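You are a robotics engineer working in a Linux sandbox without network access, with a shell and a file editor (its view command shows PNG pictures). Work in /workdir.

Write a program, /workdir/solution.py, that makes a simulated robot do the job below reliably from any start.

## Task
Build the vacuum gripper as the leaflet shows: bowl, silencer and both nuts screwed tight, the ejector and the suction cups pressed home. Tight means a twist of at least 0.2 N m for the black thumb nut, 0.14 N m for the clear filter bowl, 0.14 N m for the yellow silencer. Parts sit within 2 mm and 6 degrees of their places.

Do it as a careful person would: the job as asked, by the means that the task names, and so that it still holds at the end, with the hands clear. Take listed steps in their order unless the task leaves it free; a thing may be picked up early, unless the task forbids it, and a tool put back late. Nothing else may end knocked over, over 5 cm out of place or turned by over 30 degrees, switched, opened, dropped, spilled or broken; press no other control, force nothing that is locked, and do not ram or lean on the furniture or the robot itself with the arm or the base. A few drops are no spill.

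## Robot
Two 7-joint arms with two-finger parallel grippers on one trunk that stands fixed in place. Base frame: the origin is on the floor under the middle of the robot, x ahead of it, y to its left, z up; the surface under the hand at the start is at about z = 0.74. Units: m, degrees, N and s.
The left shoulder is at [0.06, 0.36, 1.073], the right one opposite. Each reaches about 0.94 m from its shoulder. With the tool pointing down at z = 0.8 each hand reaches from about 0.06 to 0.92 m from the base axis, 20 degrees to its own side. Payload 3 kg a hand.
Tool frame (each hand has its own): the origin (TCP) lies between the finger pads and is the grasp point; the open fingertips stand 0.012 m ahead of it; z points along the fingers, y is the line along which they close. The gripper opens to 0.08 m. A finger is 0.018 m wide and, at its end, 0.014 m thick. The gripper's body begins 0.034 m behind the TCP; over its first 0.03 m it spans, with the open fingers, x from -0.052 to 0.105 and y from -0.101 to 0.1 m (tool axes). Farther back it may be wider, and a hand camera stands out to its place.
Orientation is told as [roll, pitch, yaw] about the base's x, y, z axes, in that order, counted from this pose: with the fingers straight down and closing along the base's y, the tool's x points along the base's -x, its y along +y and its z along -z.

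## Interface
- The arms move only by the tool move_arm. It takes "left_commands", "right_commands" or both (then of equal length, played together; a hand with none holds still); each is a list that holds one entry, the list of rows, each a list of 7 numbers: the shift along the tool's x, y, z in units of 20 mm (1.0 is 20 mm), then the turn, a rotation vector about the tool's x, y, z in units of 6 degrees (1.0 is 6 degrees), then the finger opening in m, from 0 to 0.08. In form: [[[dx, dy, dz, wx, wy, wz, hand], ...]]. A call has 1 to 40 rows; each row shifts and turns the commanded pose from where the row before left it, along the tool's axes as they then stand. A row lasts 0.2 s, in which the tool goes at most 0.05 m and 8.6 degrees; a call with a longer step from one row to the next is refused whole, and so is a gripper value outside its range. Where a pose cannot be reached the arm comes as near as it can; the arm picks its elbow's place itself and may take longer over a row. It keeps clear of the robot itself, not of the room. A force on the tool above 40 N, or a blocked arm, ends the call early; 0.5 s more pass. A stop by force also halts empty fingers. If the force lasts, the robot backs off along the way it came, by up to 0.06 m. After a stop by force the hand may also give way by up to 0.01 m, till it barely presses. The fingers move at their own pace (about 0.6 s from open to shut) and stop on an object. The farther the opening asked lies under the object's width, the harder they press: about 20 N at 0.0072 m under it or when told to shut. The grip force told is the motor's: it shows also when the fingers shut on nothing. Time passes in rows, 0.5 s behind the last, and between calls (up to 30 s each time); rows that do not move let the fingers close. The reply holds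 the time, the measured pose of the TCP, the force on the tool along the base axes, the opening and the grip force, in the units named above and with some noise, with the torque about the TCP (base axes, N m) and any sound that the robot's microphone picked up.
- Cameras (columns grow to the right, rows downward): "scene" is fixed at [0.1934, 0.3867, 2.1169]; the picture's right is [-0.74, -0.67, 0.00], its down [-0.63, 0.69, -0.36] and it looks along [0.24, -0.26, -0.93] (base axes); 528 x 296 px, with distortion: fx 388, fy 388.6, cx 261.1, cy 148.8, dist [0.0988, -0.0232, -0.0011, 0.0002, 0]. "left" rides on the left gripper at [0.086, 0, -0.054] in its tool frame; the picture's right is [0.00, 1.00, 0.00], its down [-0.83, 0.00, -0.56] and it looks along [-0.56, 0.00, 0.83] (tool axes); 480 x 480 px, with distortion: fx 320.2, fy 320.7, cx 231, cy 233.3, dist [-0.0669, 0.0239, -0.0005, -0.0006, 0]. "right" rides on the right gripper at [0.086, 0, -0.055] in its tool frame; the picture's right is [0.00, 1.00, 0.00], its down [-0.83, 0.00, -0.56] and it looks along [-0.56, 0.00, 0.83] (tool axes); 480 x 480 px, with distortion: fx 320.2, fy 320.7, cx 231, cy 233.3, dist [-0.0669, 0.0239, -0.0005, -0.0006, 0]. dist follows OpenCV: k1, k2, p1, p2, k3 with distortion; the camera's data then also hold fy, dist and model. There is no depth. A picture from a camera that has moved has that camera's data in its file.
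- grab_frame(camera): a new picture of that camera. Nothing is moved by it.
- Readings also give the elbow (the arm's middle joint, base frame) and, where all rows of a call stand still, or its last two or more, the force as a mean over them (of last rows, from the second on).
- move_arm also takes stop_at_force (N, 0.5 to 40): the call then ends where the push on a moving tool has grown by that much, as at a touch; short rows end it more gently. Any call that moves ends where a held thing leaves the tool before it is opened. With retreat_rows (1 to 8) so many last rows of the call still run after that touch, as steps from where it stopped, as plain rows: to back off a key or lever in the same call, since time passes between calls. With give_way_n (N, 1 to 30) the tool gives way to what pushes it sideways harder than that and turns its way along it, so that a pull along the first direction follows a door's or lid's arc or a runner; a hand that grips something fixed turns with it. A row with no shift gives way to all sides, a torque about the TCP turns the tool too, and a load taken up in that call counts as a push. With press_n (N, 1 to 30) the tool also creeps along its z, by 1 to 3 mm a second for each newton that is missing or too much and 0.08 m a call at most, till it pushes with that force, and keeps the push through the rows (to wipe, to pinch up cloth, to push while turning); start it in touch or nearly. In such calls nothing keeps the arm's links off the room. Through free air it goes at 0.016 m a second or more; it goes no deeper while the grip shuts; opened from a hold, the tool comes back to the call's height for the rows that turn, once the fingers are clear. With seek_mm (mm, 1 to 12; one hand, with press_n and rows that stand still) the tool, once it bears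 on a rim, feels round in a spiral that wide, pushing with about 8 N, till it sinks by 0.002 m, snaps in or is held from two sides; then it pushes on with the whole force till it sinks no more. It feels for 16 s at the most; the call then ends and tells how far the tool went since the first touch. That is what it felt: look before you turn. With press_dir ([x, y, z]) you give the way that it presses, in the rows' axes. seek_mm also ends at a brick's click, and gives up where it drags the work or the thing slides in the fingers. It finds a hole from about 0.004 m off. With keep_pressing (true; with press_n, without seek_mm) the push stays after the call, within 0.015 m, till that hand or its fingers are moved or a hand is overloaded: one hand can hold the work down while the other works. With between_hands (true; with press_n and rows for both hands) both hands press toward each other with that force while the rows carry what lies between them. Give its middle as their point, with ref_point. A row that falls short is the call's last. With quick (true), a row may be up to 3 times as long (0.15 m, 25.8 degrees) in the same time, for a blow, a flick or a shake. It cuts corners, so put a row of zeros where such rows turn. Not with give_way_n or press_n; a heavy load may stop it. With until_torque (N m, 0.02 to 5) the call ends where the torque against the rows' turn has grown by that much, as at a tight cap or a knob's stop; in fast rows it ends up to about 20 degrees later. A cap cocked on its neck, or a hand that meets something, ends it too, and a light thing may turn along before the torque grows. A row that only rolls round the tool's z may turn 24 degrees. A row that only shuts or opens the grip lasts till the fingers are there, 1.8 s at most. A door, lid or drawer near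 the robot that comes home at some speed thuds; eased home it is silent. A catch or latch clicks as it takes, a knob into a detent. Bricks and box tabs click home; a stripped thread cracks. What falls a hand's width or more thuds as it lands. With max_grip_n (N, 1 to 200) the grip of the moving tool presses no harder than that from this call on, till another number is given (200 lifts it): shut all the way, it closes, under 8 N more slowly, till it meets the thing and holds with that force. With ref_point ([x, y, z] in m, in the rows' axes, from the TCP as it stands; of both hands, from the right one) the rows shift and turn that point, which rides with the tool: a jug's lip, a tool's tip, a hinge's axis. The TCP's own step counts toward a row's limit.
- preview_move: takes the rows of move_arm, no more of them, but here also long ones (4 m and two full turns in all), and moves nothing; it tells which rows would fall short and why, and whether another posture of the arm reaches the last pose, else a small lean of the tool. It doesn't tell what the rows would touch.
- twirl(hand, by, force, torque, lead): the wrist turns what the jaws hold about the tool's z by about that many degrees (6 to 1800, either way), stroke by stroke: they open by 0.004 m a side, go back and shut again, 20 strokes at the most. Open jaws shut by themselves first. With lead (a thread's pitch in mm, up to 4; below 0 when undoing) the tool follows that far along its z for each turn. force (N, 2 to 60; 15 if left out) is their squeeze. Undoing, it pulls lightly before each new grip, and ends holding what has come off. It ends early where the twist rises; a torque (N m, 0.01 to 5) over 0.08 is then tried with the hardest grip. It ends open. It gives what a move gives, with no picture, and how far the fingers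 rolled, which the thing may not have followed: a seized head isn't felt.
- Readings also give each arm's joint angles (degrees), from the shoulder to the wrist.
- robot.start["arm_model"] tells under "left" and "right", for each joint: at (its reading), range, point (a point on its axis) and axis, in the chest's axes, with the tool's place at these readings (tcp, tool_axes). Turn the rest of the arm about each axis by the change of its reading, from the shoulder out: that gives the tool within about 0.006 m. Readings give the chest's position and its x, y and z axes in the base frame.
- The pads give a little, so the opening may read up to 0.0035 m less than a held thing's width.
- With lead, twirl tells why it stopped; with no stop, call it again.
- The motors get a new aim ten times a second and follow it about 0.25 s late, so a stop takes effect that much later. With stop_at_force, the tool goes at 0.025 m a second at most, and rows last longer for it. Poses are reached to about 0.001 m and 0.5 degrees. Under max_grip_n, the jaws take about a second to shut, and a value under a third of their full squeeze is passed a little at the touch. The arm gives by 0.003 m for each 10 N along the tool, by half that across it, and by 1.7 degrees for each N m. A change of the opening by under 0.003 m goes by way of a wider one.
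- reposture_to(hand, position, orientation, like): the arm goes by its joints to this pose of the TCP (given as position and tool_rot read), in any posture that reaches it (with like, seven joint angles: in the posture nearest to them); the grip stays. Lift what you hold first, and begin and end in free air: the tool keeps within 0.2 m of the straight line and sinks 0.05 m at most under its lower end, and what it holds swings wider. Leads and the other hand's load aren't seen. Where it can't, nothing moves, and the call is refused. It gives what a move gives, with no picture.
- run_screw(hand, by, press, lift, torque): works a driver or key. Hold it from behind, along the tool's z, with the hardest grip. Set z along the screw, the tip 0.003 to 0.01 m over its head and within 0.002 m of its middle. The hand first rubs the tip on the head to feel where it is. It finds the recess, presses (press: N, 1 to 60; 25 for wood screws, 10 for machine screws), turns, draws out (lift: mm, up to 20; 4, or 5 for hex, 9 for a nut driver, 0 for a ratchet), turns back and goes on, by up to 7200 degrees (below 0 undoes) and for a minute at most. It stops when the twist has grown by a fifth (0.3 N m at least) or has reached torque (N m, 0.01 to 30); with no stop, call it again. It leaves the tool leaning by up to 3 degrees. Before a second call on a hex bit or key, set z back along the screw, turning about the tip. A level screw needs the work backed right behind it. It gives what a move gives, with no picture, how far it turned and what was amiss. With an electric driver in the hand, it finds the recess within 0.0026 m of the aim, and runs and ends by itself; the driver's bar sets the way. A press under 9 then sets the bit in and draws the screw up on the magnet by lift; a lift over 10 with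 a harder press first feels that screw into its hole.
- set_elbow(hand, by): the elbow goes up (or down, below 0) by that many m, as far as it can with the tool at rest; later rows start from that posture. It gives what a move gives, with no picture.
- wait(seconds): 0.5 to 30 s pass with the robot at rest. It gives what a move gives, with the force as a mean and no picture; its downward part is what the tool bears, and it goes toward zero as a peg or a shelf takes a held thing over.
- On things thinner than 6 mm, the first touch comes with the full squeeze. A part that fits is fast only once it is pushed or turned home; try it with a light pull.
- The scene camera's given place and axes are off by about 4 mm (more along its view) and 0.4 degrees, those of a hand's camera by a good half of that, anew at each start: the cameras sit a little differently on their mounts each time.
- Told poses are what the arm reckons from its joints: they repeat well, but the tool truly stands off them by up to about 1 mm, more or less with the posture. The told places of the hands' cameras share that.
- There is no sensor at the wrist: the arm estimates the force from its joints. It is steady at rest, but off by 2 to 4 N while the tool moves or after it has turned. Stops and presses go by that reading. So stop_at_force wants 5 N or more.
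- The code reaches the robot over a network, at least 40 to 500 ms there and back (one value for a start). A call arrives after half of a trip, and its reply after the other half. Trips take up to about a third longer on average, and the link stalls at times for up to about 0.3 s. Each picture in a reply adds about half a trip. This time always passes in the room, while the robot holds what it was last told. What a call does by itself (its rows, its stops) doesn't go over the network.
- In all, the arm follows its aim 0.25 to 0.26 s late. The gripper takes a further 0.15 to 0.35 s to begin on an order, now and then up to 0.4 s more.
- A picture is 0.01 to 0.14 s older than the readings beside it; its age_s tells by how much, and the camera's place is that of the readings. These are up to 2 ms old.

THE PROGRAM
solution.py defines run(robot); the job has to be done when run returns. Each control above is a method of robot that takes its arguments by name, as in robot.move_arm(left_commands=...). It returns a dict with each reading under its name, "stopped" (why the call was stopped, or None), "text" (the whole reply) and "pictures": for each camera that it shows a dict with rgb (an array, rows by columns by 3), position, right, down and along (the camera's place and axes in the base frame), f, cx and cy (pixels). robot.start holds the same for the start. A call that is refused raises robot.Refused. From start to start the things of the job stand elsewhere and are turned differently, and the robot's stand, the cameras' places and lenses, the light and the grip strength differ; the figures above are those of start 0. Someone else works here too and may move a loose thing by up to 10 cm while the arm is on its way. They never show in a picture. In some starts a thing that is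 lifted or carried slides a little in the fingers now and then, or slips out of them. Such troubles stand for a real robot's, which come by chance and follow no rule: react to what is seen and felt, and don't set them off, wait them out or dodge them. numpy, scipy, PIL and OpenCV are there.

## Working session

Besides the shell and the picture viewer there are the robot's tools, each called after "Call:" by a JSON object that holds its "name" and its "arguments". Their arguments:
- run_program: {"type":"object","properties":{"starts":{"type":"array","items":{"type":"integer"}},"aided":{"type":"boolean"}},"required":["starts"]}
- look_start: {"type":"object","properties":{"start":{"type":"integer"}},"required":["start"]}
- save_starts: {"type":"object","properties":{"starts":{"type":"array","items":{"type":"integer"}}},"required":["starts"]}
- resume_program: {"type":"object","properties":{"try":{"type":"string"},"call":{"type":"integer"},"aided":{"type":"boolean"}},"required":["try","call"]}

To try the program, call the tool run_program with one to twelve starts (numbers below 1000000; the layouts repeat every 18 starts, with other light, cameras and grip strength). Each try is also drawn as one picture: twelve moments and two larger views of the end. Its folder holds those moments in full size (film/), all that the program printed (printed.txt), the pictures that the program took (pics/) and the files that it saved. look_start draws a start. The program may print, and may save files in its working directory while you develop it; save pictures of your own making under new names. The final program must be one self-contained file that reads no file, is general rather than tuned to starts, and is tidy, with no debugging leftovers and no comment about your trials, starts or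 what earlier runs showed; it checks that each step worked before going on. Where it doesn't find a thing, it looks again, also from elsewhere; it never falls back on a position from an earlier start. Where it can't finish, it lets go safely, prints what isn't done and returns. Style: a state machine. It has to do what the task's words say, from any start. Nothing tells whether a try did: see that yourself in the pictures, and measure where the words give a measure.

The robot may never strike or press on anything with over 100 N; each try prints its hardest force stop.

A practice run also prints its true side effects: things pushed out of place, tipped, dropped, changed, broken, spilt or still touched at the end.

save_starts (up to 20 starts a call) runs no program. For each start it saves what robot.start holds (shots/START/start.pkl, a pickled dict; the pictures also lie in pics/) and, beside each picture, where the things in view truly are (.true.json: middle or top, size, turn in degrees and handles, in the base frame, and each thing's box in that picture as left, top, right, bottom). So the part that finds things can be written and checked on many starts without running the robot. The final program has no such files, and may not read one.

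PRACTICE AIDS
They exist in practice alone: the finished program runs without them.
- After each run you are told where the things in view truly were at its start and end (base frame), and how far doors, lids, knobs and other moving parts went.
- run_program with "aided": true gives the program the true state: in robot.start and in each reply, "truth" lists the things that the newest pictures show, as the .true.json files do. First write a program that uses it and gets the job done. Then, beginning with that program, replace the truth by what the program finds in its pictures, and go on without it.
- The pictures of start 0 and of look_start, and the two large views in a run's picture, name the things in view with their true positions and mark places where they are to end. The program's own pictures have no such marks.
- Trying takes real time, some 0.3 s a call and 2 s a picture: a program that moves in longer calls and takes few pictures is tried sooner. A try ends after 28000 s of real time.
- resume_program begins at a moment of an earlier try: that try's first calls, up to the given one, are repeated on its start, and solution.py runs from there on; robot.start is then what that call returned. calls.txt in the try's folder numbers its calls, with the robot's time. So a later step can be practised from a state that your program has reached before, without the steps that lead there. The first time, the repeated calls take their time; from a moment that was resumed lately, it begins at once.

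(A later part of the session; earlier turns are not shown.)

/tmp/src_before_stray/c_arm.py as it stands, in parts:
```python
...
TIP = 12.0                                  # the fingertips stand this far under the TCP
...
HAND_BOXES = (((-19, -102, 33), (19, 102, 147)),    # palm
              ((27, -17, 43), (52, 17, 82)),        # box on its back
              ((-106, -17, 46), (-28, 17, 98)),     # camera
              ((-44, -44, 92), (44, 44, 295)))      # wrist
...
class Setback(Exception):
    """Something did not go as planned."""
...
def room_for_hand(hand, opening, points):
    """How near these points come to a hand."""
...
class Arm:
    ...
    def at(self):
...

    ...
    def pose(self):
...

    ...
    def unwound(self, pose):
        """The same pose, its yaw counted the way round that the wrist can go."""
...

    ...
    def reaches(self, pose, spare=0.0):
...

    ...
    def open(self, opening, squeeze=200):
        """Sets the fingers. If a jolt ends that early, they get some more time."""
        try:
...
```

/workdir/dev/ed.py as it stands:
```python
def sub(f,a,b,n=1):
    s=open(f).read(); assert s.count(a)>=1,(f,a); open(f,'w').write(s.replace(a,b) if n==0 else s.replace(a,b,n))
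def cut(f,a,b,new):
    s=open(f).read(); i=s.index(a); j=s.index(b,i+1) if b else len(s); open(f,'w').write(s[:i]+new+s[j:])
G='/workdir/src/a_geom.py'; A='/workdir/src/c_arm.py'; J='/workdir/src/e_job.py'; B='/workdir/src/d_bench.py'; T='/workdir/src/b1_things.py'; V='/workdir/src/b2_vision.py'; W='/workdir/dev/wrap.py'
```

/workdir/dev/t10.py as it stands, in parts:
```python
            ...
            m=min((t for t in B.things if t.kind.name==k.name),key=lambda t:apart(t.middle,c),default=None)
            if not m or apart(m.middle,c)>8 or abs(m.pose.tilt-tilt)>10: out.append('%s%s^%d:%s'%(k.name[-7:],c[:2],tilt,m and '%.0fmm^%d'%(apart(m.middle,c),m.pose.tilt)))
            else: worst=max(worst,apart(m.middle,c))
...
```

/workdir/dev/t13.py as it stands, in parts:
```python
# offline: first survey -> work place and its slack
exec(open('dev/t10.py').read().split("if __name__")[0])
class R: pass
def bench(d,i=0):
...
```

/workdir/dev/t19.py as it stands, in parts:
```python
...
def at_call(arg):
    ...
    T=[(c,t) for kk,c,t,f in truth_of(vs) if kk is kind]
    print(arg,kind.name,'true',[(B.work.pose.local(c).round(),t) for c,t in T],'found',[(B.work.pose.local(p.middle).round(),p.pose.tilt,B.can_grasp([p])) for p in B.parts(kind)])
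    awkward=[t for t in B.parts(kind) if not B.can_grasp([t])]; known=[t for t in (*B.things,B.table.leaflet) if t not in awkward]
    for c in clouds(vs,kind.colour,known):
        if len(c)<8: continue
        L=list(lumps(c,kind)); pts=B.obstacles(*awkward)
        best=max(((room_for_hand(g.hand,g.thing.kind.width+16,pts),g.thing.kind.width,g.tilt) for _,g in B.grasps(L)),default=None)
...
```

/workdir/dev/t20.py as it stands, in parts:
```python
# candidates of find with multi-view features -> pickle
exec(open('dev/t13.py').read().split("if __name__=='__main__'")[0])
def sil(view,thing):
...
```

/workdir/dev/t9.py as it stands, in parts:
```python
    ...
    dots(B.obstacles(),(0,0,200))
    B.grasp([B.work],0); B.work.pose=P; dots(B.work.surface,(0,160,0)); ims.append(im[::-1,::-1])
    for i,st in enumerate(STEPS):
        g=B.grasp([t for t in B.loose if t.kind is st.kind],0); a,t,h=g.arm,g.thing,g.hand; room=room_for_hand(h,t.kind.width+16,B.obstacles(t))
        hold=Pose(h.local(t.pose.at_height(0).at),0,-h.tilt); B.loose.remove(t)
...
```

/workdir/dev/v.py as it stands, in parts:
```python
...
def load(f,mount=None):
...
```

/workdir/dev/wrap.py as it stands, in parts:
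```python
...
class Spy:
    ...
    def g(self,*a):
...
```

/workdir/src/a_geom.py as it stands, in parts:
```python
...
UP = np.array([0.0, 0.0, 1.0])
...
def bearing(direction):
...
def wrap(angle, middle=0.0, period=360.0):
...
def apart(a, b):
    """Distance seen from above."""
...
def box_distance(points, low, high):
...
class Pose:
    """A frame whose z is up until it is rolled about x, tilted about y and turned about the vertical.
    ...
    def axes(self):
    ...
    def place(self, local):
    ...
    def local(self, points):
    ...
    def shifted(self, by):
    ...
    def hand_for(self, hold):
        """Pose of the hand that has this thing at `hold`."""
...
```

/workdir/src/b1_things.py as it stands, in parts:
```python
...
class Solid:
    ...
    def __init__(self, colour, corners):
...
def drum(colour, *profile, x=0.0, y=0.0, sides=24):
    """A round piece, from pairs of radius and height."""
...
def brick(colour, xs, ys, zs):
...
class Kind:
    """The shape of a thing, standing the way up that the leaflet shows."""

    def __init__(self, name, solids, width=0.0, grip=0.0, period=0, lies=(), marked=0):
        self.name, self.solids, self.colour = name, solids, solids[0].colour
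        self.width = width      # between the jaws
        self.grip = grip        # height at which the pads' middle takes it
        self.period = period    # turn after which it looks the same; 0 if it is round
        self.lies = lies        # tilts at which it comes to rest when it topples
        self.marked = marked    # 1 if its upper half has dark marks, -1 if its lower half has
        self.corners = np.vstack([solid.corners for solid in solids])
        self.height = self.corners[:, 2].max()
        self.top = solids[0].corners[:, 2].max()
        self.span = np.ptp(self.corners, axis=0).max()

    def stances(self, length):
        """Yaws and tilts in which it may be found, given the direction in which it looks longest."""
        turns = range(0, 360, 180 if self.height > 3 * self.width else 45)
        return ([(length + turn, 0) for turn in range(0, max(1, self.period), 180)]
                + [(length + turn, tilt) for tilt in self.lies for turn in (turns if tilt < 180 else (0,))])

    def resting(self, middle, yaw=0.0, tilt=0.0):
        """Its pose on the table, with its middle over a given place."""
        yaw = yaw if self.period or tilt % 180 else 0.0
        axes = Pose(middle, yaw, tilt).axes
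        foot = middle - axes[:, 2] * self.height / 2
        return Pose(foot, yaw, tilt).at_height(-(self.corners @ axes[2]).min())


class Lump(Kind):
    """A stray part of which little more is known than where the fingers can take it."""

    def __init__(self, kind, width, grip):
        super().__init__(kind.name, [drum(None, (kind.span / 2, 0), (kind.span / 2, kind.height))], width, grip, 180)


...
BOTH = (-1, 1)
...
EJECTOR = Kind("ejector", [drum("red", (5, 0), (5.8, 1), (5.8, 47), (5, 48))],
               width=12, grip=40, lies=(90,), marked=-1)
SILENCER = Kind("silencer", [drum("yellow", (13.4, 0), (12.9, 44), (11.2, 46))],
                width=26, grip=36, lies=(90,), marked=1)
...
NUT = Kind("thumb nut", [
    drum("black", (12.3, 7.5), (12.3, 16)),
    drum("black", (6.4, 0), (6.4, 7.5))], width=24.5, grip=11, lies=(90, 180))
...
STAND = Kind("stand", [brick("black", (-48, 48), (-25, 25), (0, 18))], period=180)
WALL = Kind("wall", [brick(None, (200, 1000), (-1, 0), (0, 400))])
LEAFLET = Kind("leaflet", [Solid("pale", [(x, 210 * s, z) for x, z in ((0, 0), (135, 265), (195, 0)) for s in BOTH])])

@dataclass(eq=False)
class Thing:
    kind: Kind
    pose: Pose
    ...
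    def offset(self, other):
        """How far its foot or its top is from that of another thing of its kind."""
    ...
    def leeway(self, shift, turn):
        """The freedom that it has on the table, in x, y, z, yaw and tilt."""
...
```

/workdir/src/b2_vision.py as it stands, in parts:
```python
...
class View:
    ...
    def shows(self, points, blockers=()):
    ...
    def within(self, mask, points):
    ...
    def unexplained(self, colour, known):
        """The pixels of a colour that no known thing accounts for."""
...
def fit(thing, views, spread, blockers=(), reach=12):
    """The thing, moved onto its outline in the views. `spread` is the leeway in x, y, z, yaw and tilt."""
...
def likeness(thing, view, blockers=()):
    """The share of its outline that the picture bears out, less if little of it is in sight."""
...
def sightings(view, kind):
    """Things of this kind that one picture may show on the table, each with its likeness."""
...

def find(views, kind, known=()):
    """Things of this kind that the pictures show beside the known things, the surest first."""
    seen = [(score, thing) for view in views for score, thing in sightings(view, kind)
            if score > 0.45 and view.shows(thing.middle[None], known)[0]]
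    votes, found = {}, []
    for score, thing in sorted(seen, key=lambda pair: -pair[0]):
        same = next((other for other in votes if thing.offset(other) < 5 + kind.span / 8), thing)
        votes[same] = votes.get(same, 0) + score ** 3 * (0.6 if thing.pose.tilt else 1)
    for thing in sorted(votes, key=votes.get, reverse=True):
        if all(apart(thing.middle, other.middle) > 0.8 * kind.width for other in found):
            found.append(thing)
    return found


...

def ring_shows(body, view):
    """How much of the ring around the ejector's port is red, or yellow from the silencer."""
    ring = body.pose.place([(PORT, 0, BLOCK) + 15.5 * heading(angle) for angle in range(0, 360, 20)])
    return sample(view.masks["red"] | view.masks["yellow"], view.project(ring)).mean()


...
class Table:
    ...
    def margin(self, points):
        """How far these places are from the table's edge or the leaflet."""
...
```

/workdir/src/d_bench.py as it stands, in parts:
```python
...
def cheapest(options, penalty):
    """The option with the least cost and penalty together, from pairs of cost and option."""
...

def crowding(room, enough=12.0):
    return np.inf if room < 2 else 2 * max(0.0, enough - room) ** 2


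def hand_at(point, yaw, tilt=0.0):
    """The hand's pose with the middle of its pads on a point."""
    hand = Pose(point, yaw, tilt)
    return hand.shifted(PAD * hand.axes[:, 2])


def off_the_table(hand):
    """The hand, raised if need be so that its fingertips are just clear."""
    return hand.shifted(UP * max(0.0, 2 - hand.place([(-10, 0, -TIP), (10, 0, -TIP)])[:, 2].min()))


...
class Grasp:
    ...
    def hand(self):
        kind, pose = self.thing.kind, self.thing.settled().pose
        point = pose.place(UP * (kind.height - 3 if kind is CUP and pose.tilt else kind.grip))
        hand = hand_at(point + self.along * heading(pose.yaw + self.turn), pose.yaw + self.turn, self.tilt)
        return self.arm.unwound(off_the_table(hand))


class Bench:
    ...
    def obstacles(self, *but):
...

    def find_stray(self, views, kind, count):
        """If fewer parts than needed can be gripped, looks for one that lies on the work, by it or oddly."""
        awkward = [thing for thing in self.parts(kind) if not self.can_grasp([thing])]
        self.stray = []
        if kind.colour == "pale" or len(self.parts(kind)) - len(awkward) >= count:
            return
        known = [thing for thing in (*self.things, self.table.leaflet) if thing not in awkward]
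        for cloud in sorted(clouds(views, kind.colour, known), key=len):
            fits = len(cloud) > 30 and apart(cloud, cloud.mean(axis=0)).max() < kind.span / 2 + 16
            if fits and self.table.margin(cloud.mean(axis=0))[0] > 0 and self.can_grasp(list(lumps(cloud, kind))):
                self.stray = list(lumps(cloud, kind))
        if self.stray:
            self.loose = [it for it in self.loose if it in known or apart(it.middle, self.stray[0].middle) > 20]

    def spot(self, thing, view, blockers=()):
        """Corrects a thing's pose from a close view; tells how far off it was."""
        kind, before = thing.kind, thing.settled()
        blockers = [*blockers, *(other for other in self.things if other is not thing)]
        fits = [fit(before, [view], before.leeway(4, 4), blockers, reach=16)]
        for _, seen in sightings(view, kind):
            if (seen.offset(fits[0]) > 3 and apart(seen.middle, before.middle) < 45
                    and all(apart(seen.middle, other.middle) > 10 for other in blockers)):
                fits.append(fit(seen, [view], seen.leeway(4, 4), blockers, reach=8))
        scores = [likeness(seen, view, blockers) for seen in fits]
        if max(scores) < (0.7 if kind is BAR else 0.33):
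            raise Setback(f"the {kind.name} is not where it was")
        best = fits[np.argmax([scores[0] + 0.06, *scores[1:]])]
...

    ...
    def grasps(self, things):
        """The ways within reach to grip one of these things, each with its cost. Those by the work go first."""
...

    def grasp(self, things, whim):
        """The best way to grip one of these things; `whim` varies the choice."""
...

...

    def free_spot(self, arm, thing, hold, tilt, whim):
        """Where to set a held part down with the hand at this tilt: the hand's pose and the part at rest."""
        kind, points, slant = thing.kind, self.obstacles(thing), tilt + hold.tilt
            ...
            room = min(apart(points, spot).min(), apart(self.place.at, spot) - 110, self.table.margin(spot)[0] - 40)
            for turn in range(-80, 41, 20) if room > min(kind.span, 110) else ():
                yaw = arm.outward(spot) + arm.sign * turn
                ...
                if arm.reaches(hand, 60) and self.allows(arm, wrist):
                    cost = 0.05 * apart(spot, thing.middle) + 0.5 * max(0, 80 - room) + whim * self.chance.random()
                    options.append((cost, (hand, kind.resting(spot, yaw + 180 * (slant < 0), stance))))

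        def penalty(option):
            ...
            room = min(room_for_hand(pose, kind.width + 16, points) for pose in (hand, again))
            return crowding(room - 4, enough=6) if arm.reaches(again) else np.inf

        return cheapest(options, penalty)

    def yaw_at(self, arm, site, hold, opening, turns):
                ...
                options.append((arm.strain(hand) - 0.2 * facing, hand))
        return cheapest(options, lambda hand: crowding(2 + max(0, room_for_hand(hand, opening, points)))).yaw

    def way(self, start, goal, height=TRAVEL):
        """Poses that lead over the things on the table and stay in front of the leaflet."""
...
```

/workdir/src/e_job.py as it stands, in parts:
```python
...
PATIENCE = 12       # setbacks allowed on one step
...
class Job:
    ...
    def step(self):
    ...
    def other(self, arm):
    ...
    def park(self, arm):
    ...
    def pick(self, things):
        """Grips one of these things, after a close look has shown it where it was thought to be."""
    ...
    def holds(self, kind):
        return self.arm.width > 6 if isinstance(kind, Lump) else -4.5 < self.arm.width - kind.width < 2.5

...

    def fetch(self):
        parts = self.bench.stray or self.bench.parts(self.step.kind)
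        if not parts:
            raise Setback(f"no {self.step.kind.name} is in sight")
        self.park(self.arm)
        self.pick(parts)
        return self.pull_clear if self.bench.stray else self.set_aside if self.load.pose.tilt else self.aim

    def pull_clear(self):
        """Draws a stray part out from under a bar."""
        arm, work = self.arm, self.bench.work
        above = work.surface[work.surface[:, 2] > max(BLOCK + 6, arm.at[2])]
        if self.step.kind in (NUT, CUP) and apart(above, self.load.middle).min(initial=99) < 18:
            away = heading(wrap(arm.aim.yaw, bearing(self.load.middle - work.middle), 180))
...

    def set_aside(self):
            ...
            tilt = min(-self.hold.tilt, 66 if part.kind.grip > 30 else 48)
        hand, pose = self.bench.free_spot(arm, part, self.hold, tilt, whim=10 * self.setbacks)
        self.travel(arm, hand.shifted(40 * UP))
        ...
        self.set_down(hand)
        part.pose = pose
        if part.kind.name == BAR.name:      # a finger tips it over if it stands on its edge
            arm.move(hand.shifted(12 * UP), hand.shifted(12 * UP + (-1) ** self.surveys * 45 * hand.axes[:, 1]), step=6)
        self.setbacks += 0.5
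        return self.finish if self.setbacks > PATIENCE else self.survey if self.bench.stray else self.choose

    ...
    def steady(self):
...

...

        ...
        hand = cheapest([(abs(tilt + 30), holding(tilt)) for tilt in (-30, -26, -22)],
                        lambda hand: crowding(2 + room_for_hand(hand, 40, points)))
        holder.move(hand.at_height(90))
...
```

```bash
cd /workdir && cp -r src /tmp/src_before && python - <<'EOF'
exec(open('dev/ed.py').read())
cut(V,"def find(views","def ring_shows",'''def find(views, kind, known):
    """Things of this kind on which the pictures agree, beside the known things and the surest first."""
    seen = [(score, thing) for view in views for score, thing in sightings(view, kind) if score > 0.45]
    tried, scores, found = [], {}, []
    for _, guess in sorted(seen, key=lambda pair: -pair[0]):
        showing = [view for view in views if view.shows(guess.middle[None], [*known, view.fingers])[0]]
        if showing and all(guess.offset(other) > 4 for other in tried):
            tried.append(guess)
            thing = fit(guess, showing, guess.leeway(4, 8), known, reach=6)
            score = sum(likeness(thing, view, known) for view in showing) / (len(showing) + 0.2)
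            if score > (0.35 if kind.colour in ("pale", "black") else 0.48):
                scores[thing] = score * (0.88 if thing.pose.tilt else 1)
    for thing in sorted(scores, key=scores.get, reverse=True):
        if all(apart(other.surface, thing.middle).min() > 0.3 * kind.width for other in found):
            found.append(thing)
    return found


def clouds(views, colour, known):
    """Clusters of points that have a colour from all sides and belong to no known thing."""
    grid = np.moveaxis(np.mgrid[250:950:4, -500:620:4, 2:90:4], 0, -1)
    points = grid.reshape(-1, 3)
    full = sum(view.within(view.unexplained(colour, known), points) for view in views) >= 3
    shown = np.array([view.shows(points[full], [*known, view.fingers]) for view in views])
    coloured = [view.within(ndimage.maximum_filter(view.masks[colour], 3), points[full]) for view in views]
    full[full] = np.all(coloured | ~shown, axis=0) & (shown.sum(axis=0) >= 2)
    full = full.reshape(grid.shape[:3])
    labels, count = ndimage.label(ndimage.binary_dilation(full, iterations=2))
    return [grid[full & (labels == label + 1)] for label in range(count)]


def lumps(cloud, kind):
    """The places and directions in which the part in this cloud can be gripped, each as a thing."""
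    middle = cloud.mean(axis=0) * (1, 1, 0)
    _, (long, short), axes = np.linalg.svd((cloud - middle)[:, :2], full_matrices=False)
    for turn, along in product(range(0, 180, 90 if long > 1.4 * short else 15), (0, -35, 35)):
        frame = Pose(middle, bearing(axes[0]) + turn)
        _, y, z = frame.local(cloud[abs(frame.local(cloud)[:, 0] - along) < 10]).T
        if len(z) > len(cloud) / 12 and np.ptp(y) < 60:
            grip = max(z.min() + 10.5, z.mean() - 2, np.percentile(z, 90) - 9)
            yield Thing(Lump(kind, np.ptp(y), grip), replace(frame, at=frame.place((along, y.mean(), 0))))


''')
cut(B,"    def find_stray","    def spot",'''    def find_stray(self, views, kind, count):
        """If fewer parts than needed can be got at, looks for one that lies on the work, by it or oddly."""
        awkward = [thing for thing in self.parts(kind) if not self.first_to_take([thing])]
        self.stray = []
        if kind.colour == "pale" or len(self.parts(kind)) - len(awkward) >= count:
            return
        known = [thing for thing in (*self.things, self.table.leaflet) if thing not in awkward]
        for cloud in sorted(clouds(views, kind.colour, known), key=len, reverse=True):
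            middle = cloud.mean(axis=0)
            if len(cloud) > 60 and apart(cloud, middle).max() < kind.span / 2 + 16 and self.table.margin(middle)[0] > 0:
                stray, same = list(lumps(cloud, kind)), [it for it in awkward if apart(it.middle, middle) < 25]
                if self.first_to_take(stray, *same):
                    self.stray, self.loose = stray, [thing for thing in self.loose if thing not in same]
                    return

''')
cut(B,"    def grasp(self","    def free_spot",'''    def grasp(self, things, *but, whim=0):
        """The best way to grip one of these things, if some others were not there; `whim` varies the choice."""
        points = {thing: self.obstacles(thing, *but) for thing in things}
        return cheapest([(cost + whim * self.chance.random(), grasp) for cost, grasp in self.grasps(things)],
                        lambda it: crowding(room_for_hand(it.hand, it.thing.kind.width + 16, points[it.thing])))

    def first_to_take(self, things, *but):
        """These things, if one of them can be gripped; else the parts that keep the fingers from it."""
        def free(some, *gone):
            with suppress(Setback):
                return self.grasp(some, *gone)
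            return None

        if free(things, *but):
            return things
        return [other for other in self.loose if other.kind is not STAND and other not in (*things, *but)
                and any(apart(other.middle, thing.middle) < 120 for thing in things)
                and free([other]) and free(things, other, *but)]

''')
sub(B,"if room > min(kind.span, 110) else ()","if room > 0.6 * kind.span + 12 else ()")
sub(B,"cost = 0.05 * apart(spot, thing.middle) + 0.5 * max(0, 80 - room) + whim * self.chance.random()\n                    options.append((cost, (hand,","cost = 0.05 * apart(spot, thing.middle) + 0.5 * max(0, 60 + kind.span / 2 - room)\n                    part = kind.resting(spot, yaw + 180 * (slant < 0), stance)\n                    options.append((cost + whim * self.chance.random(), (hand, part)))#")
cut(B,"# kind.resting(spot, yaw + 180","\n","")
sub(J,"        return self.arm.width > 6 if isinstance(kind, Lump) else -4.5 < self.arm.width - kind.width < 2.5",
"        least, most = (6, kind.span) if isinstance(kind, Lump) else (kind.width - 4.5, kind.width)\n        return least < self.arm.width < most + 2.5")
cut(J,"    def fetch","    def pull_clear",'''    def fetch(self):
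        """Takes the step's part, or first another one that is in its way."""
        kind = self.step.kind
        parts = self.bench.stray or self.bench.parts(kind)
        if not parts:
            raise Setback(f"no {kind.name} is in sight")
        self.park(self.arm)
        self.pick(self.bench.first_to_take(parts))
        if self.load in self.bench.stray:
            return self.pull_clear
        return self.aim if self.load.kind is kind and not self.load.pose.tilt else self.set_aside

''')
sub(J,"        part.pose = pose\n        if part.kind.name","        if part.kind.name")
sub(J,"hand, pose = self.bench.free_spot(","hand = self.bench.free_spot(")
sub(J,"return self.finish if self.setbacks > PATIENCE else self.survey if self.bench.stray else self.choose","return self.finish if self.setbacks > PATIENCE else self.survey")
sub(B,'''"""Where to set a held part down with the hand at this tilt: the hand's pose and the part at rest."""''','''"""The pose in which a hand at this tilt can set its part down so that it can be taken again."""''')
sub(B,'''if arm.reaches(again) else np.inf

        return cheapest(options, penalty)''','''if arm.reaches(again) else np.inf

        return cheapest(options, penalty)[0]''')
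EOF
sed -n '/def free_spot/,/def yaw_at/p' src/d_bench.py
sed -i 's/B.can_grasp(\[p\])/bool(B.first_to_take([p]))/; s/B.can_grasp(\[t\])/B.first_to_take([t])/; s/if len(c)<8: continue/if len(c)<8 or B.table.margin(c.mean(0))[0]<=0: continue/; s/print(.    stray.,len(B.stray))/print("    stray",len(B.stray),[t.kind.name for t in B.first_to_take(B.stray or B.parts(kind))][:2],[(int(t.kind.width),int(t.kind.grip)) for t in B.stray][:3])/' dev/t19.py
python dev/t19.py 027_104:149 027_104:293 027_104:437 027_104:631 027_99:159 027_99:609 027_100:115 027_96:162 027_96:425 027_98:115 027_98:525 027_102:880 028_81:55 028_79:190 028_83:60 027_103:112 027_103:419 027_98:786 027_99:377 027_101:496 | sed 's/np.float64//g; s/array//g'
```

```text
    def free_spot(self, arm, thing, hold, tilt, whim):
        """The pose in which a hand at this tilt can set its part down so that it can be taken again."""
        kind, points, slant = thing.kind, self.obstacles(thing), tilt + hold.tilt
        stance = min((0, *kind.lies), key=lambda stance: abs(stance - abs(slant)))
        options = []
        for x, y in product(range(340, 720, 20), range(-260, 400, 20)):
            spot = vec(x, y, 0)
            room = min(apart(points, spot).min(), apart(self.place.at, spot) - 110, self.table.margin(spot)[0] - 40)
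            for turn in range(-80, 41, 20) if room > 0.6 * kind.span + 12 else ():
                yaw = arm.outward(spot) + arm.sign * turn
                hand = off_the_table(kind.resting(spot, yaw, slant).hand_for(hold))
                wrist = Pose(hand.place(WRIST * UP), yaw).at_height(0)
                if arm.reaches(hand, 60) and self.allows(arm, wrist):
                    cost = 0.05 * apart(spot, thing.middle) + 0.5 * max(0, 60 + kind.span / 2 - room)
                    part = kind.resting(spot, yaw + 180 * (slant < 0), stance)
                    options.append((cost + whim * self.chance.random(), (hand, part)))

        def penalty(option):
            hand, part = option
            again = Grasp(arm, Thing(kind, part), 180, BACK_LEAN).hand if stance % 180 else replace(hand, tilt=-10)
            room = min(room_for_hand(pose, kind.width + 16, points) for pose in (hand, again))
            return crowding(room - 4, enough=6) if arm.reaches(again) else np.inf

        return cheapest(options, penalty)[0]

    def yaw_at(self, arm, site, hold, opening, turns):
027_104:149 ejector true [(([58., 90., 24.]), 90)] found []
    cloud 208 [57. 89. 24.] r27 2 ((2.4813638222209455), (17.13724436443264), 0)
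    stray 2 ['ejector', 'ejector'] [(17, 28), (50, 22)]
027_104:293 silencer true [(([ 4., 73., 13.]), 90)] found [(([ 5., 72., 13.]), (90.0), False)]
    cloud 572 [ 6. 72. 15.] r28 2 ((0.9999999999999938), (50.089594451833094), 0)
    stray 0 [] []
027_104:437 cross bar true [(([-316.,  112.,   13.]), 0), (([-102.,  -14.,   10.]), 90)] found [(([-316.,  112.,   13.]), (0.0), True)]
    cloud 627 [-114.   -2.   14.] r56 3 ((3.755551987516691), (16.384007898078927), -9)
    cloud 202 [57. 90. 24.] r26 2 ((2.7781804077366026), (16.485275306766635), 0)
    stray 3 ['cross bar', 'cross bar'] [(14, 17), (14, 17), (16, 17)]
027_104:631 thumb nut true [(([35., 63.,  8.]), 180), (([-76.,   0.,  54.]), 0)] found []
    cloud 102 [-102.   -7.   14.] r49 3 ((0.8999542773703357), (4.328684500541071), 27)
    cloud 18 [94.  2.  4.] r17 2 ((1.8053069845386425), (31.99992430436152), -18)
    cloud 156 [36. 57. 11.] r21 2 ((0.0), (37.628382654022985), 45)
    stray 0 [] []
027_99:159 silencer true [(([109., 104.,  13.]), 90)] found [(([109., 103.,  12.]), (90.0), False)]
    cloud 26 [102.  84.  52.] r13 2 ((27.43630996129817), (23.309419897253328), -9)
    cloud 582 [110. 102.  14.] r30 2 ((0.0), (52.62473733170013), 45)
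    stray 0 [] []
027_99:609 thumb nut true [(([-76.,   0.,  54.]), 0), (([32., 18., 39.]), 10)] found []
    cloud 48 [96. -1.  6.] r26 2 ((2.447917966088995), (44.18090538486316), 36)
    cloud 174 [33. 17. 42.] r14 12 ((5.578096826043054), (22.80702309476126), 27)
    cloud 28 [135. 111.   7.] r17 2 ((0.0), (28.202460800993677), 45)
    stray 12 ['thumb nut', 'thumb nut'] [(22, 45), (22, 48), (24, 48)]
027_100:115 ejector true [(([ -1., -38.,  12.]), 90)] found []
    cloud 164 [ -1. -36.  16.] r25 2 ((0.14083297453450427), (48.11879518376995), 0)
    stray 0 [] []
027_96:162 ejector true [(([ 51., -29.,  30.]), 0)] found []
    cloud 100 [ 50. -28.  35.] r7 12 ((5.562841747877263), (12.292903754242372), 9)
    stray 12 ['ejector', 'ejector'] [(10, 45), (8, 44), (9, 45)]
027_96:425 cross bar true [(([264.,  12.,  13.]), 0), (([-48.,  -2.,  27.]), 180)] found [(([263.,  13.,  13.]), (0.0), True)]
    cloud 1384 [-49.   0.  36.] r73 3 ((6.9390428659592835), (20.594209961047692), 45)
    cloud 98 [ 51. -29.  35.] r8 12 ((5.0), (12.381575627300986), 0)
    stray 3 ['cross bar', 'cross bar'] [(20, 49), (16, 41), (20, 41)]
027_98:115 ejector true [(([ 52., -31.,  30.]), 0)] found []
    cloud 102 [ 51. -31.  33.] r8 12 ((3.8650373446778463), (12.618314983743815), 45)
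    cloud 20 [ 346. -458.   43.] r13 2 ((0.0), (22.47945192580508), 45)
    stray 12 ['ejector', 'ejector'] [(12, 41), (11, 41), (12, 41)]
027_98:525 thumb nut true [(([-75.,  -0.,  54.]), 0), (([-33., -42.,  14.]), 180)] found []
    cloud 139 [-34. -43.  13.] r17 12 ((0.0), (28.838635221386873), 45)
    cloud 10 [ -64. -351.    4.] r7 2 ((0.0), (6.827934508705573), 45)
    stray 0 [] []
027_102:880 suction cup true [(([ 75., -58.,  60.]), 0), (([-75., -60.,  12.]), 69), (([-76.,  58.,  60.]), 0)] found []
    cloud 15 [109. 439.  22.] r6 12 ((0.0), (8.936544652705273), 45)
    stray 0 [] []
028_81:55 thumb nut true [(([-175.,  326.,   12.]), 90), (([-210.,  122.,    8.]), 0)] found [(([-211.,  122.,    6.]), (0.0), True), (([-174.,  324.,   11.]), (90.0), False)]
    cloud 41 [95.  2.  6.] r21 2 ((3.5841829085338546), (36.04955943249376), 18)
    cloud 95 [-176.  325.   11.] r19 2 ((0.0), (12.733209253739393), 45)
    stray 0 ['thumb nut', 'thumb nut'] []
028_79:190 thumb nut true [(([-56.,  91.,  13.]), 90), (([-540.,   68., -730.]), 45)] found [(([-56.,  91.,  11.]), (90.0), True)]
    cloud 40 [95.  2.  6.] r16 2 ((0.46999602029045917), (28.08971926927346), 36)
    stray 0 ['thumb nut'] []
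028_83:60 thumb nut true [(([-416.,  367.,   13.]), 90), (([-426.,  152.,    8.]), 0)] found [(([-425.,  151.,    6.]), (0.0), True), (([-416.,  366.,   12.]), (90.0), False)]
    cloud 100 [97.  3.  7.] r22 2 ((4.793824097011097), (40.0116583438661), -9)
    cloud 12 [172. 149.   4.] r7 2 ((0.0), (12.129522628831667), 36)
    cloud 66 [-415.  363.    6.] r17 2 ((21.80895409433824), (16.3979140134197), 36)
    stray 2 ['thumb nut', 'thumb nut'] [(12, 12), (40, 12)]
027_103:112 ejector true [(([127.,  75.,   6.]), 90)] found [(([125.,  76.,   6.]), (90.0), False)]
    cloud 196 [126.  74.  10.] r27 2 ((16.216865195545104), (49.557223654528514), 18)
    stray 2 ['ejector', 'ejector'] [(16, 13), (49, 12)]
027_103:419 cross bar true [(([-75.,   0.,  43.]), 0), (([47., 12., 43.]), 0)] found []
    cloud 1067 [47. 15. 37.] r75 3 ((18.17708575541123), (23.210871865518037), 27)
    stray 3 ['cross bar', 'cross bar'] [(20, 45), (22, 37), (23, 45)]
027_98:786 suction cup true [(([-74.,  58.,  60.]), 0), (([-75., -59.,  60.]), 0), (([ -48., -355.,   12.]), 0), (([ -3., -78.,  12.]), 69)] found [(([ -49., -356.,   11.]), (0.0), True), (([ -4., -77.,  11.]), (69.0), False)]
    cloud 205 [ -6. -77.  13.] r17 12 ((6.69316876122878), (30.493279273813762), 36)
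    cloud 21 [  80. -399.   20.] r7 12 ((0.0), (10.439225873948256), 45)
    stray 12 ['suction cup', 'suction cup'] [(25, 17), (26, 17), (28, 17)]
027_99:377 cross bar true [(([-77.,   0.,  43.]), 0), (([45., 40., 37.]), 20)] found []
    cloud 956 [47. 42. 27.] r71 3 ((18.798828443117166), (20.66691725571711), -9)
    stray 3 ['cross bar', 'cross bar'] [(20, 33), (16, 45), (20, 17)]
027_101:496 cross bar true [] found []
    cloud 930 [46. -2. 36.] r72 3 ((7.959727103531356), (22.025307718222003), 36)
    stray 3 ['cross bar', 'cross bar'] [(11, 41), (22, 41), (22, 37)]
```

```bash
cd /workdir && python - <<'EOF'
exec(open('dev/ed.py').read())
sub(T,'''    """The shape of a thing, standing the way up that the leaflet shows."""
''','''    """The shape of a thing, standing the way up that the leaflet shows."""
    floor = 0.0             # height of what it rests on
''')
cut(T,"    def __init__(self, kind, width, grip):","\n\nPORT",'''    def __init__(self, kind, width, grip, floor):
        super().__init__(kind.name, [drum(None, (kind.span / 2, 0), (kind.span / 2, kind.height))], width, grip, 180)
        self.floor = floor
''')
sub(T,'WALL = Kind','SHADOW = Kind("shadow of the body", [brick("black", (-96, 96), (-24, 24), (0, 1))])\nWALL = Kind')
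cut(V,"            grip = max(z.min() + 10.5","\n\ndef ring_shows",'''            lump = Lump(kind, np.ptp(y), max(z.mean() - 2, np.percentile(z, 90) - 9), cloud[:, 2].min() + 0.5)
            yield Thing(lump, replace(frame, at=frame.place((along, y.mean(), 0))))
''')
cut(B,"def off_the_table","\n\n@dataclass",'''def clear_of(floor, hand):
    """The hand, raised if need be so that its fingertips are just over this height."""
    return hand.shifted(UP * max(0.0, floor + 2 - hand.place([(-10, 0, -TIP), (10, 0, -TIP)])[:, 2].min()))
''')
sub(B,"self.arm.unwound(off_the_table(hand))","self.arm.unwound(clear_of(kind.floor, hand))")
sub(B,"off_the_table(kind.resting(spot, yaw, slant).hand_for(hold))","clear_of(0, kind.resting(spot, yaw, slant).hand_for(hold))")
sub(B,"        known = [thing for thing in (*self.things, self.table.leaflet) if thing not in awkward]\n","        known = [Thing(SHADOW, self.work.pose), self.table.leaflet, *(it for it in self.things if it not in awkward)]\n")
EOF
sed -i 's/known=\[t for t in (\*B.things,/known=[t for t in (Thing(SHADOW,B.work.pose),*B.things,/' dev/t19.py
python dev/t19.py 027_104:149 027_104:437 027_99:609 027_100:115 027_98:525  028_83:60 027_103:112 027_98:786 028_81:110 028_85:590| sed 's/np.float64//g; s/array//g'
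cat > /tmp/x.py <<'EOF'
exec(open('dev/t19.py').read().split("\nif __name__=='__main__'")[0])
B,vs,m=at_call('027_99:159'); s=B.parts(SILENCER)[0]
for o in B.loose:
    if o is not s and apart(o.middle,s.middle)<120:
        print(o.kind.name,o.middle,o.pose.tilt,max((room_for_hand(g.hand,o.kind.width+16,B.obstacles(o)),g.tilt) for _,g in B.grasps([o])),[(round(room_for_hand(g.hand,s.kind.width+16,B.obstacles(o,s))),g.tilt,g.arm.side) for _,g in B.grasps([s])])
EOF
python /tmp/x.py
```

```text
027_104:149 ejector true [(([58., 90., 24.]), 90)] found []
    cloud 208 [57. 89. 24.] r27 2 ((0.0), (50.52957020434878), 45)
    stray 0 [] []
027_104:437 cross bar true [(([-316.,  112.,   13.]), 0), (([-102.,  -14.,   10.]), 90)] found [(([-316.,  112.,   13.]), (0.0), True)]
    cloud 627 [-114.   -2.   14.] r56 3 ((3.755551987516691), (16.384007898078927), -9)
    cloud 202 [57. 90. 24.] r26 2 ((0.0), (50.53978033737636), 45)
    stray 3 ['cross bar', 'cross bar'] [(14, 17), (14, 17), (16, 17)]
027_99:609 thumb nut true [(([-76.,   0.,  54.]), 0), (([32., 18., 39.]), 10)] found []
    cloud 68 [32. 22. 40.] r11 12 ((1.5744483935627027), (19.919896171932585), 9)
    cloud 28 [135. 111.   7.] r17 2 ((0.0), (28.202460800993677), 45)
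    stray 0 [] []
027_100:115 ejector true [(([ -1., -38.,  12.]), 90)] found []
    cloud 164 [ -1. -36.  16.] r25 2 ((0.14083297453450427), (48.11879518376995), 0)
    stray 0 [] []
027_98:525 thumb nut true [(([-75.,  -0.,  54.]), 0), (([-33., -42.,  14.]), 180)] found []
    cloud 138 [-34. -43.  13.] r17 12 ((0.0), (28.800159412139656), 45)
    cloud 10 [ -64. -351.    4.] r7 2 ((0.0), (6.827934508705573), 45)
    stray 0 [] []
028_83:60 thumb nut true [(([-416.,  367.,   13.]), 90), (([-426.,  152.,    8.]), 0)] found [(([-425.,  151.,    6.]), (0.0), True), (([-416.,  366.,   12.]), (90.0), False)]
    cloud 8 [102.   5.   2.] r13 2 ((0.0), (24.0), 45)
    cloud 12 [172. 149.   4.] r7 2 ((0.0), (12.129522628831667), 36)
    cloud 66 [-415.  363.    6.] r17 2 ((24.30895409433824), (16.3979140134197), 36)
    stray 2 ['thumb nut', 'thumb nut'] [(16, 4), (31, 4)]
027_103:112 ejector true [(([127.,  75.,   6.]), 90)] found [(([125.,  76.,   6.]), (90.0), False)]
    cloud 196 [126.  74.  10.] r27 2 ((16.128807029906984), (49.557223654528514), 18)
    stray 2 ['ejector', 'ejector'] [(16, 13), (49, 9)]
027_98:786 suction cup true [(([-74.,  58.,  60.]), 0), (([-75., -59.,  60.]), 0), (([ -48., -355.,   12.]), 0), (([ -3., -78.,  12.]), 69)] found [(([ -49., -356.,   11.]), (0.0), True), (([ -4., -77.,  11.]), (69.0), False)]
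    cloud 205 [ -6. -77.  13.] r17 12 ((6.69316876122878), (30.493279273813762), 36)
    cloud 21 [  80. -399.   20.] r7 12 ((0.36322828418562736), (8.46255109095409), 36)
    stray 12 ['suction cup', 'suction cup'] [(25, 17), (26, 17), (28, 17)]
028_81:110 thumb nut true [(([393., 401.,  12.]), 90), (([216., 293.,   8.]), 0)] found [(([216., 293.,   7.]), (0.0), True), (([392., 400.,  11.]), (90.0), False)]
    cloud 20 [651.  55.   7.] r12 2 ((0.0), (0.0), 45)
    cloud 138 [389. 401.  13.] r26 2 ((0.0), (16.491885553728586), 45)
    stray 0 ['thumb nut', 'thumb nut'] []
028_85:590 thumb nut true [(([-76.,   1.,  54.]), 0), (([76.,  0., 43.]), 178)] found []
    stray 0 [] []
stand [554.51 -60.36   8.42] 0.0 (np.float64(4.648469925238422), -15) [(0, 0, 'left'), (0, -24, 'left'), (0, 0, 'left'), (0, -24, 'left'), (0, 0, 'right'), (0, -24, 'right'), (0, 0, 'right'), (0, -24, 'right')]
suction cup [657.18 -41.92  11.28] 0.0 (np.float64(0.9960013501916531), 0) [(26, 0, 'left'), (0, -24, 'left'), (26, 0, 'left'), (16, -24, 'left'), (26, 0, 'right'), (0, -24, 'right'), (26, 0, 'right'), (16, -24, 'right')]
```

```bash
cd /workdir && python - <<'EOF'
exec(open('dev/ed.py').read())
sub(T,'SHADOW = Kind("shadow of the body", [brick("black", (-96, 96), (-24, 24), (0, 1))])','SHADE = Kind("shade under the body\'s ends", [brick(None, (60 * s, 106 * s), (-25, 25), (0, 13)) for s in BOTH])')
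sub(B,"Thing(SHADOW,","Thing(SHADE,")
cut(V,"def lumps","\n\ndef ring_shows",'''def lumps(cloud, kind, surfaces):
    """The places and directions in which the part in this cloud can be gripped, each as a thing."""
    middle = cloud.mean(axis=0) * (1, 1, 0)
    _, (long, short), axes = np.linalg.svd((cloud - middle)[:, :2], full_matrices=False)
    for turn, along in product(range(0, 180, 90 if long > 1.6 * short else 15), (0, -35, 35)):
        frame = Pose(middle, bearing(axes[0]) + turn)
        _, y, z = frame.local(cloud[abs(frame.local(cloud)[:, 0] - along) < 10]).T
        if len(z) > len(cloud) / 12 and np.ptp(y) < 60:
            pose = replace(frame, at=frame.place((along, y.mean(), 0)))
            floor = surfaces[(apart(surfaces, pose.at) < 6) & (surfaces[:, 2] < z.mean()), 2].max(initial=0)
            yield Thing(Lump(kind, np.ptp(y), max(z.mean() - 2, np.percentile(z, 90) - 9), floor), pose)
''')
sub(B,"                stray, same = list(lumps(cloud, kind)), [it for it in awkward if apart(it.middle, middle) < 25]\n",
"                same = [thing for thing in awkward if apart(thing.middle, middle) < 25]\n                stray = list(lumps(cloud, kind, self.obstacles(*same)))\n")
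cut(B,"        points = {thing: self.obstacles(thing, *but)","\n    def first_to_take",'''        points = {thing: self.obstacles(thing, *but) for thing in things}

        def penalty(grasp):
            return crowding(room_for_hand(grasp.hand, grasp.thing.kind.width + 16, points[grasp.thing]), least=0.5)

        return cheapest([(cost + whim * self.chance.random(), grasp) for cost, grasp in self.grasps(things)], penalty)
''')
cut(B,"def crowding","\n\ndef hand_at",'''def crowding(room, least=2.0, enough=12.0):
    return np.inf if room < least else 2 * max(0.0, enough - room) ** 2
''')
sub(B,"crowding(room - 4, enough=6)","crowding(room, 6, 10)")
sub(B,"crowding(2 + max(0, room_for_hand(hand, opening, points)))","crowding(max(0, room_for_hand(hand, opening, points)), 0, 10)")
sub(J,"crowding(2 + room_for_hand(hand, 40, points))","crowding(room_for_hand(hand, 40, points), 0, 10)")
EOF
sed -i 's/SHADOW/SHADE/; s/lumps(c,kind)/lumps(c,kind,B.obstacles(*awkward))/' dev/t19.py
python dev/t19.py 027_104:149 027_104:293 027_99:159 027_99:609 027_100:115 027_98:525  028_83:60 028_79:190 028_85:590| sed 's/np.float64//g; s/array//g'
```

```text
027_104:149 ejector true [(([58., 90., 24.]), 90)] found []
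    cloud 208 [57. 89. 24.] r27 2 ((4.703633971461677), (50.52957020434878), 18)
    stray 2 ['ejector', 'ejector'] [(17, 22), (50, 22)]
027_104:293 silencer true [(([ 4., 73., 13.]), 90)] found [(([ 5., 72., 13.]), (90.0), False)]
    cloud 572 [ 6. 72. 15.] r28 2 ((0.9999999999999938), (50.089594451833094), 0)
    stray 2 ['silencer', 'silencer'] [(30, 16), (50, 20)]
027_99:159 silencer true [(([109., 104.,  13.]), 90)] found [(([109., 103.,  12.]), (90.0), True)]
    stray 0 ['suction cup'] []
027_99:609 thumb nut true [(([-76.,   0.,  54.]), 0), (([32., 18., 39.]), 10)] found []
    cloud 174 [33. 17. 42.] r14 12 ((5.578096826043054), (22.80702309476126), 27)
    cloud 28 [135. 111.   7.] r17 2 ((0.0), (28.202460800993677), 45)
    stray 12 ['thumb nut', 'thumb nut'] [(22, 45), (22, 48), (24, 48)]
027_100:115 ejector true [(([ -1., -38.,  12.]), 90)] found []
    cloud 164 [ -1. -36.  16.] r25 2 ((0.14083297453450427), (48.11879518376995), 0)
    stray 0 [] []
027_98:525 thumb nut true [(([-75.,  -0.,  54.]), 0), (([-33., -42.,  14.]), 180)] found []
    cloud 139 [-34. -43.  13.] r17 12 ((0.0), (28.838635221386873), 45)
    cloud 10 [ -64. -351.    4.] r7 2 ((0.0), (6.827934508705573), 45)
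    stray 0 [] []
028_83:60 thumb nut true [(([-416.,  367.,   13.]), 90), (([-426.,  152.,    8.]), 0)] found [(([-425.,  151.,    6.]), (0.0), True), (([-416.,  366.,   12.]), (90.0), False)]
    cloud 26 [101.   3.  14.] r16 2 ((0.0), (28.255453800012283), 45)
    cloud 12 [172. 149.   4.] r7 2 ((0.0), (12.129522628831667), 36)
    cloud 66 [-415.  363.    6.] r17 2 ((21.80895409433824), (16.3979140134197), 36)
    stray 2 ['thumb nut', 'thumb nut'] [(16, 4), (31, 4)]
028_79:190 thumb nut true [(([-56.,  91.,  13.]), 90), (([-540.,   68., -730.]), 45)] found [(([-56.,  91.,  11.]), (90.0), True)]
    stray 0 ['thumb nut'] []
028_85:590 thumb nut true [(([-76.,   1.,  54.]), 0), (([76.,  0., 43.]), 178)] found []
    cloud 165 [78. -1. 41.] r20 12 ((7.810833734739582), (24.918074842754653), 45)
    stray 12 ['thumb nut', 'thumb nut'] [(24, 41), (25, 41), (25, 41)]
```

```bash
cd /workdir && cat > /tmp/x.py <<'EOF'
exec(open('dev/t19.py').read().split("\nif __name__=='__main__'")[0])
for arg,kind in(('027_100:115',EJECTOR),('027_98:525',NUT)):
    B,vs,m=at_call(arg); c=max(clouds(vs,kind.colour,[*B.things,B.table.leaflet]),key=len); P=B.obstacles(); out=[]
    for _,g in B.grasps(list(lumps(c,kind,P))):
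        if g.arm.side=='right': continue
        Q=P[apart(P,g.hand.at)<130]; hits=[p for p in Q[::1] if 0]; h=g.hand; half=(g.thing.kind.width+16)/2; boxes=list(HAND_BOXES)
        for inner, outer, low, high in ((0, 15, -TIP, 6), (4, 21, 6, 16), (10, 27, 16, 33)):
            boxes+=[((-10, half + inner, low), (10, half + outer, high)),((-10, -half - outer, low), (10, -half - inner, high))]
        n=[int((box_distance(h.local(Q),*b)<0.5).sum()) for b in boxes]; out.append((sum(n),int(wrap(h.yaw-B.work.pose.yaw)),g.tilt,int(g.thing.kind.width),round(g.thing.kind.floor,1),round(h.at[2]),n))
    for o in sorted(out)[:6]: print(o)
EOF
python /tmp/x.py
```

```text
(3, -82, 18, 48, np.float64(5.8), 22, [0, 0, 0, 0, 3, 0, 0, 0, 0, 0])
(3, -82, 36, 48, np.float64(5.8), 23, [0, 0, 0, 0, 3, 0, 0, 0, 0, 0])
(3, -82, 45, 48, np.float64(5.8), 23, [0, 0, 0, 0, 3, 0, 0, 0, 0, 0])
(3, 97, -18, 48, np.float64(5.8), 22, [0, 0, 0, 0, 0, 3, 0, 0, 0, 0])
(4, -82, 9, 48, np.float64(5.8), 21, [0, 0, 0, 0, 4, 0, 0, 0, 0, 0])
(4, 97, -9, 48, np.float64(5.8), 21, [0, 0, 0, 0, 0, 4, 0, 0, 0, 0])
(16, -65, 36, 28, np.float64(5.8), 23, [1, 0, 0, 0, 1, 2, 0, 10, 0, 2])
(20, -50, 45, 28, np.float64(5.8), 23, [9, 0, 0, 0, 10, 1, 0, 0, 0, 0])
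(24, -65, 27, 28, np.float64(5.8), 23, [0, 0, 0, 0, 2, 1, 0, 13, 0, 8])
(29, -65, 45, 28, np.float64(5.8), 23, [17, 0, 0, 0, 1, 3, 0, 6, 0, 2])
(31, -110, 9, 20, np.float64(5.8), 21, [3, 0, 0, 0, 0, 0, 0, 16, 0, 12])
(31, 69, -9, 20, np.float64(5.8), 21, [3, 0, 0, 0, 0, 0, 16, 0, 12, 0])
```

```bash
cd /workdir && python - <<'EOF'
exec(open('dev/ed.py').read())
sub(V,"product(range(0, 180, 90 if long > 1.6 * short else 15), (0, -35, 35))","product((0, 80, 90, 100) if long > 1.6 * short else range(0, 180, 15), (0, -35, 35))")
sub('dev/t10.py',"if not m or apart(m.middle,c)>8 or abs(m.pose.tilt-tilt)>10","if foot<-30: continue\n            if not m or apart(m.middle,c)>8 or abs(m.pose.tilt-tilt)>10")
sub('dev/t9.py',"B.grasp([B.work],0)","B.grasp([B.work])"); sub('dev/t9.py',"t.kind is st.kind],0)","t.kind is st.kind])"); sub('dev/t13.py',"B.grasp([B.work],0)","B.grasp([B.work])")
EOF
(timeout 570 python dev/t10.py 0,1 runs/01[34]* runs/02[0-3]* > /tmp/0.txt & timeout 570 python dev/t10.py 0,1 runs/02[4-8]* > /tmp/1.txt; wait); cat /tmp/0.txt /tmp/1.txt | awk '{print $2,$3}' | sort | uniq -c | sort -k2 | tr '\n' ';'; echo; cat /tmp/0.txt /tmp/1.txt | awk 'NF>4 || $3!="n13"'; cat /tmp/0.txt /tmp/1.txt | awk '{print $4}' | sort | tail -4
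```

```text
      1 cpu4.5 n13;      1 cpu4.9 n13;      1 cpu5.0 n13;      3 cpu5.1 n13;      3 cpu5.2 n13;      1 cpu5.3 n13;      9 cpu5.4 n13;      5 cpu5.5 n13;      5 cpu5.6 n13;      6 cpu5.7 n13;      2 cpu5.8 n13;      3 cpu5.9 n13;      6 cpu6.0 n13;      6 cpu6.1 n13;      1 cpu6.2 n13;      2 cpu6.3 n13;      1 cpu6.4 n13;      1 cpu6.5 n13;      1 cpu6.6 n13;      1 cpu6.7 n13;      2 cpu6.8 n13;      2 cpu6.9 n13;      1 cpu7.0 n13;      6 cpu7.1 n13;      1 cpu7.2 n13;      2 cpu7.3 n13;      1 cpu7.5 n13;
024_start71/v0004 cpu5.0 n13 worst1.7 umb nut[383. 402.]^0:2mm^180
worst4.9
worst4.9
worst5.6
worst5.8
```

```bash
cd /workdir && (timeout 570 python dev/t10.py 1,None runs/028* runs/024* > /tmp/0.txt 2>&1 & timeout 570 python dev/t10.py 1,None runs/02[0-3]* runs/025* > /tmp/1.txt 2>&1; wait); wc -l /tmp/0.txt /tmp/1.txt; cat /tmp/0.txt /tmp/1.txt | awk 'NF>4' | cut -c1-170 | awk '{k=$1; sub(/\/.*/,"",k); k=k $5 $6 $7; if(k!=p) print; p=k}'
```

```text
  70 /tmp/0.txt
  22 /tmp/1.txt
  92 total
028_start79/v0112 cpu7.7 n13 worst1.8 umb nut[638. 487.]^180:2mm^0
028_start79/v0155 cpu6.4 n13 worst1.4 umb nut[496. 597.]^180:3mm^0
028_start81/v0188 cpu4.7 n13 worst2.7 umb nut[550. 599.]^90:3mm^0
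028_start81/v0287 cpu5.0 n13 worst1.9 umb nut[424. 361.]^180:1mm^0
028_start81/v0324 cpu4.7 n13 worst1.6 umb nut[865. 266.]^90:2mm^0 umb nut[370. 289.]^180:2mm^0
028_start81/v0409 cpu4.6 n13 worst2.3 umb nut[369. 291.]^180:0mm^0
028_start81/v0451 cpu4.8 n13 worst1.4 umb nut[865. 266.]^90:2mm^0
028_start81/v0674 cpu4.5 n13 worst2.0 umb nut[392. 333.]^180:0mm^0
028_start81/v0823 cpu4.3 n12 worst1.6 umb nut[865. 266.]^90:2mm^0
028_start83/v0246 cpu5.3 n13 worst1.2 umb nut[653. 472.]^180:1mm^0
028_start83/v0279 cpu5.0 n13 worst1.8 umb nut[653. 472.]^180:2mm^0
028_start83/v0464 cpu4.8 n13 worst1.4 umb nut[673. 383.]^180:1mm^0
028_start83/v0547 cpu4.8 n13 worst1.8 umb nut[598. 411.]^45:2mm^0
028_start83/v0588 cpu4.7 n13 worst1.4 umb nut[601. 407.]^73:2mm^0
028_start83/v0628 cpu4.6 n13 worst1.5 umb nut[601. 407.]^73:1mm^0
028_start85/v0112 cpu5.8 n13 worst1.5 umb nut[675. 336.]^180:3mm^0
028_start85/v0154 cpu6.4 n13 worst1.6 umb nut[642. 451.]^180:2mm^0
028_start85/v0302 cpu5.7 n12 worst1.6 umb nut[527. 326.]^180:3mm^0
028_start85/v0376 cpu6.1 n12 worst1.5 umb nut[508. 187.]^45:3mm^0
028_start85/v0435 cpu6.8 n12 worst1.5 umb nut[605. 261.]^180:3mm^0
028_start85/v0477 cpu6.3 n12 worst1.4 umb nut[565. 373.]^180:2mm^0
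028_start85/v0519 cpu5.9 n12 worst2.0 umb nut[496. 328.]^149:3mm^0
Traceback (most recent call last):
  File "/workdir/dev/t10.py", line 21, in <module>
    B=Bench(()); t0=time.process_time(); B.take_stock(vs,[STEPS[i] for i in vs[0].d.get('mounted',[])]); t1=time.process_time(); T=truth_of(vs); out=[]; worst=0
  File "/workdir/src/d_bench.py", line 93, in take_stock
    raise Setback("the body is not in sight")
Setback: the body is not in sight
```

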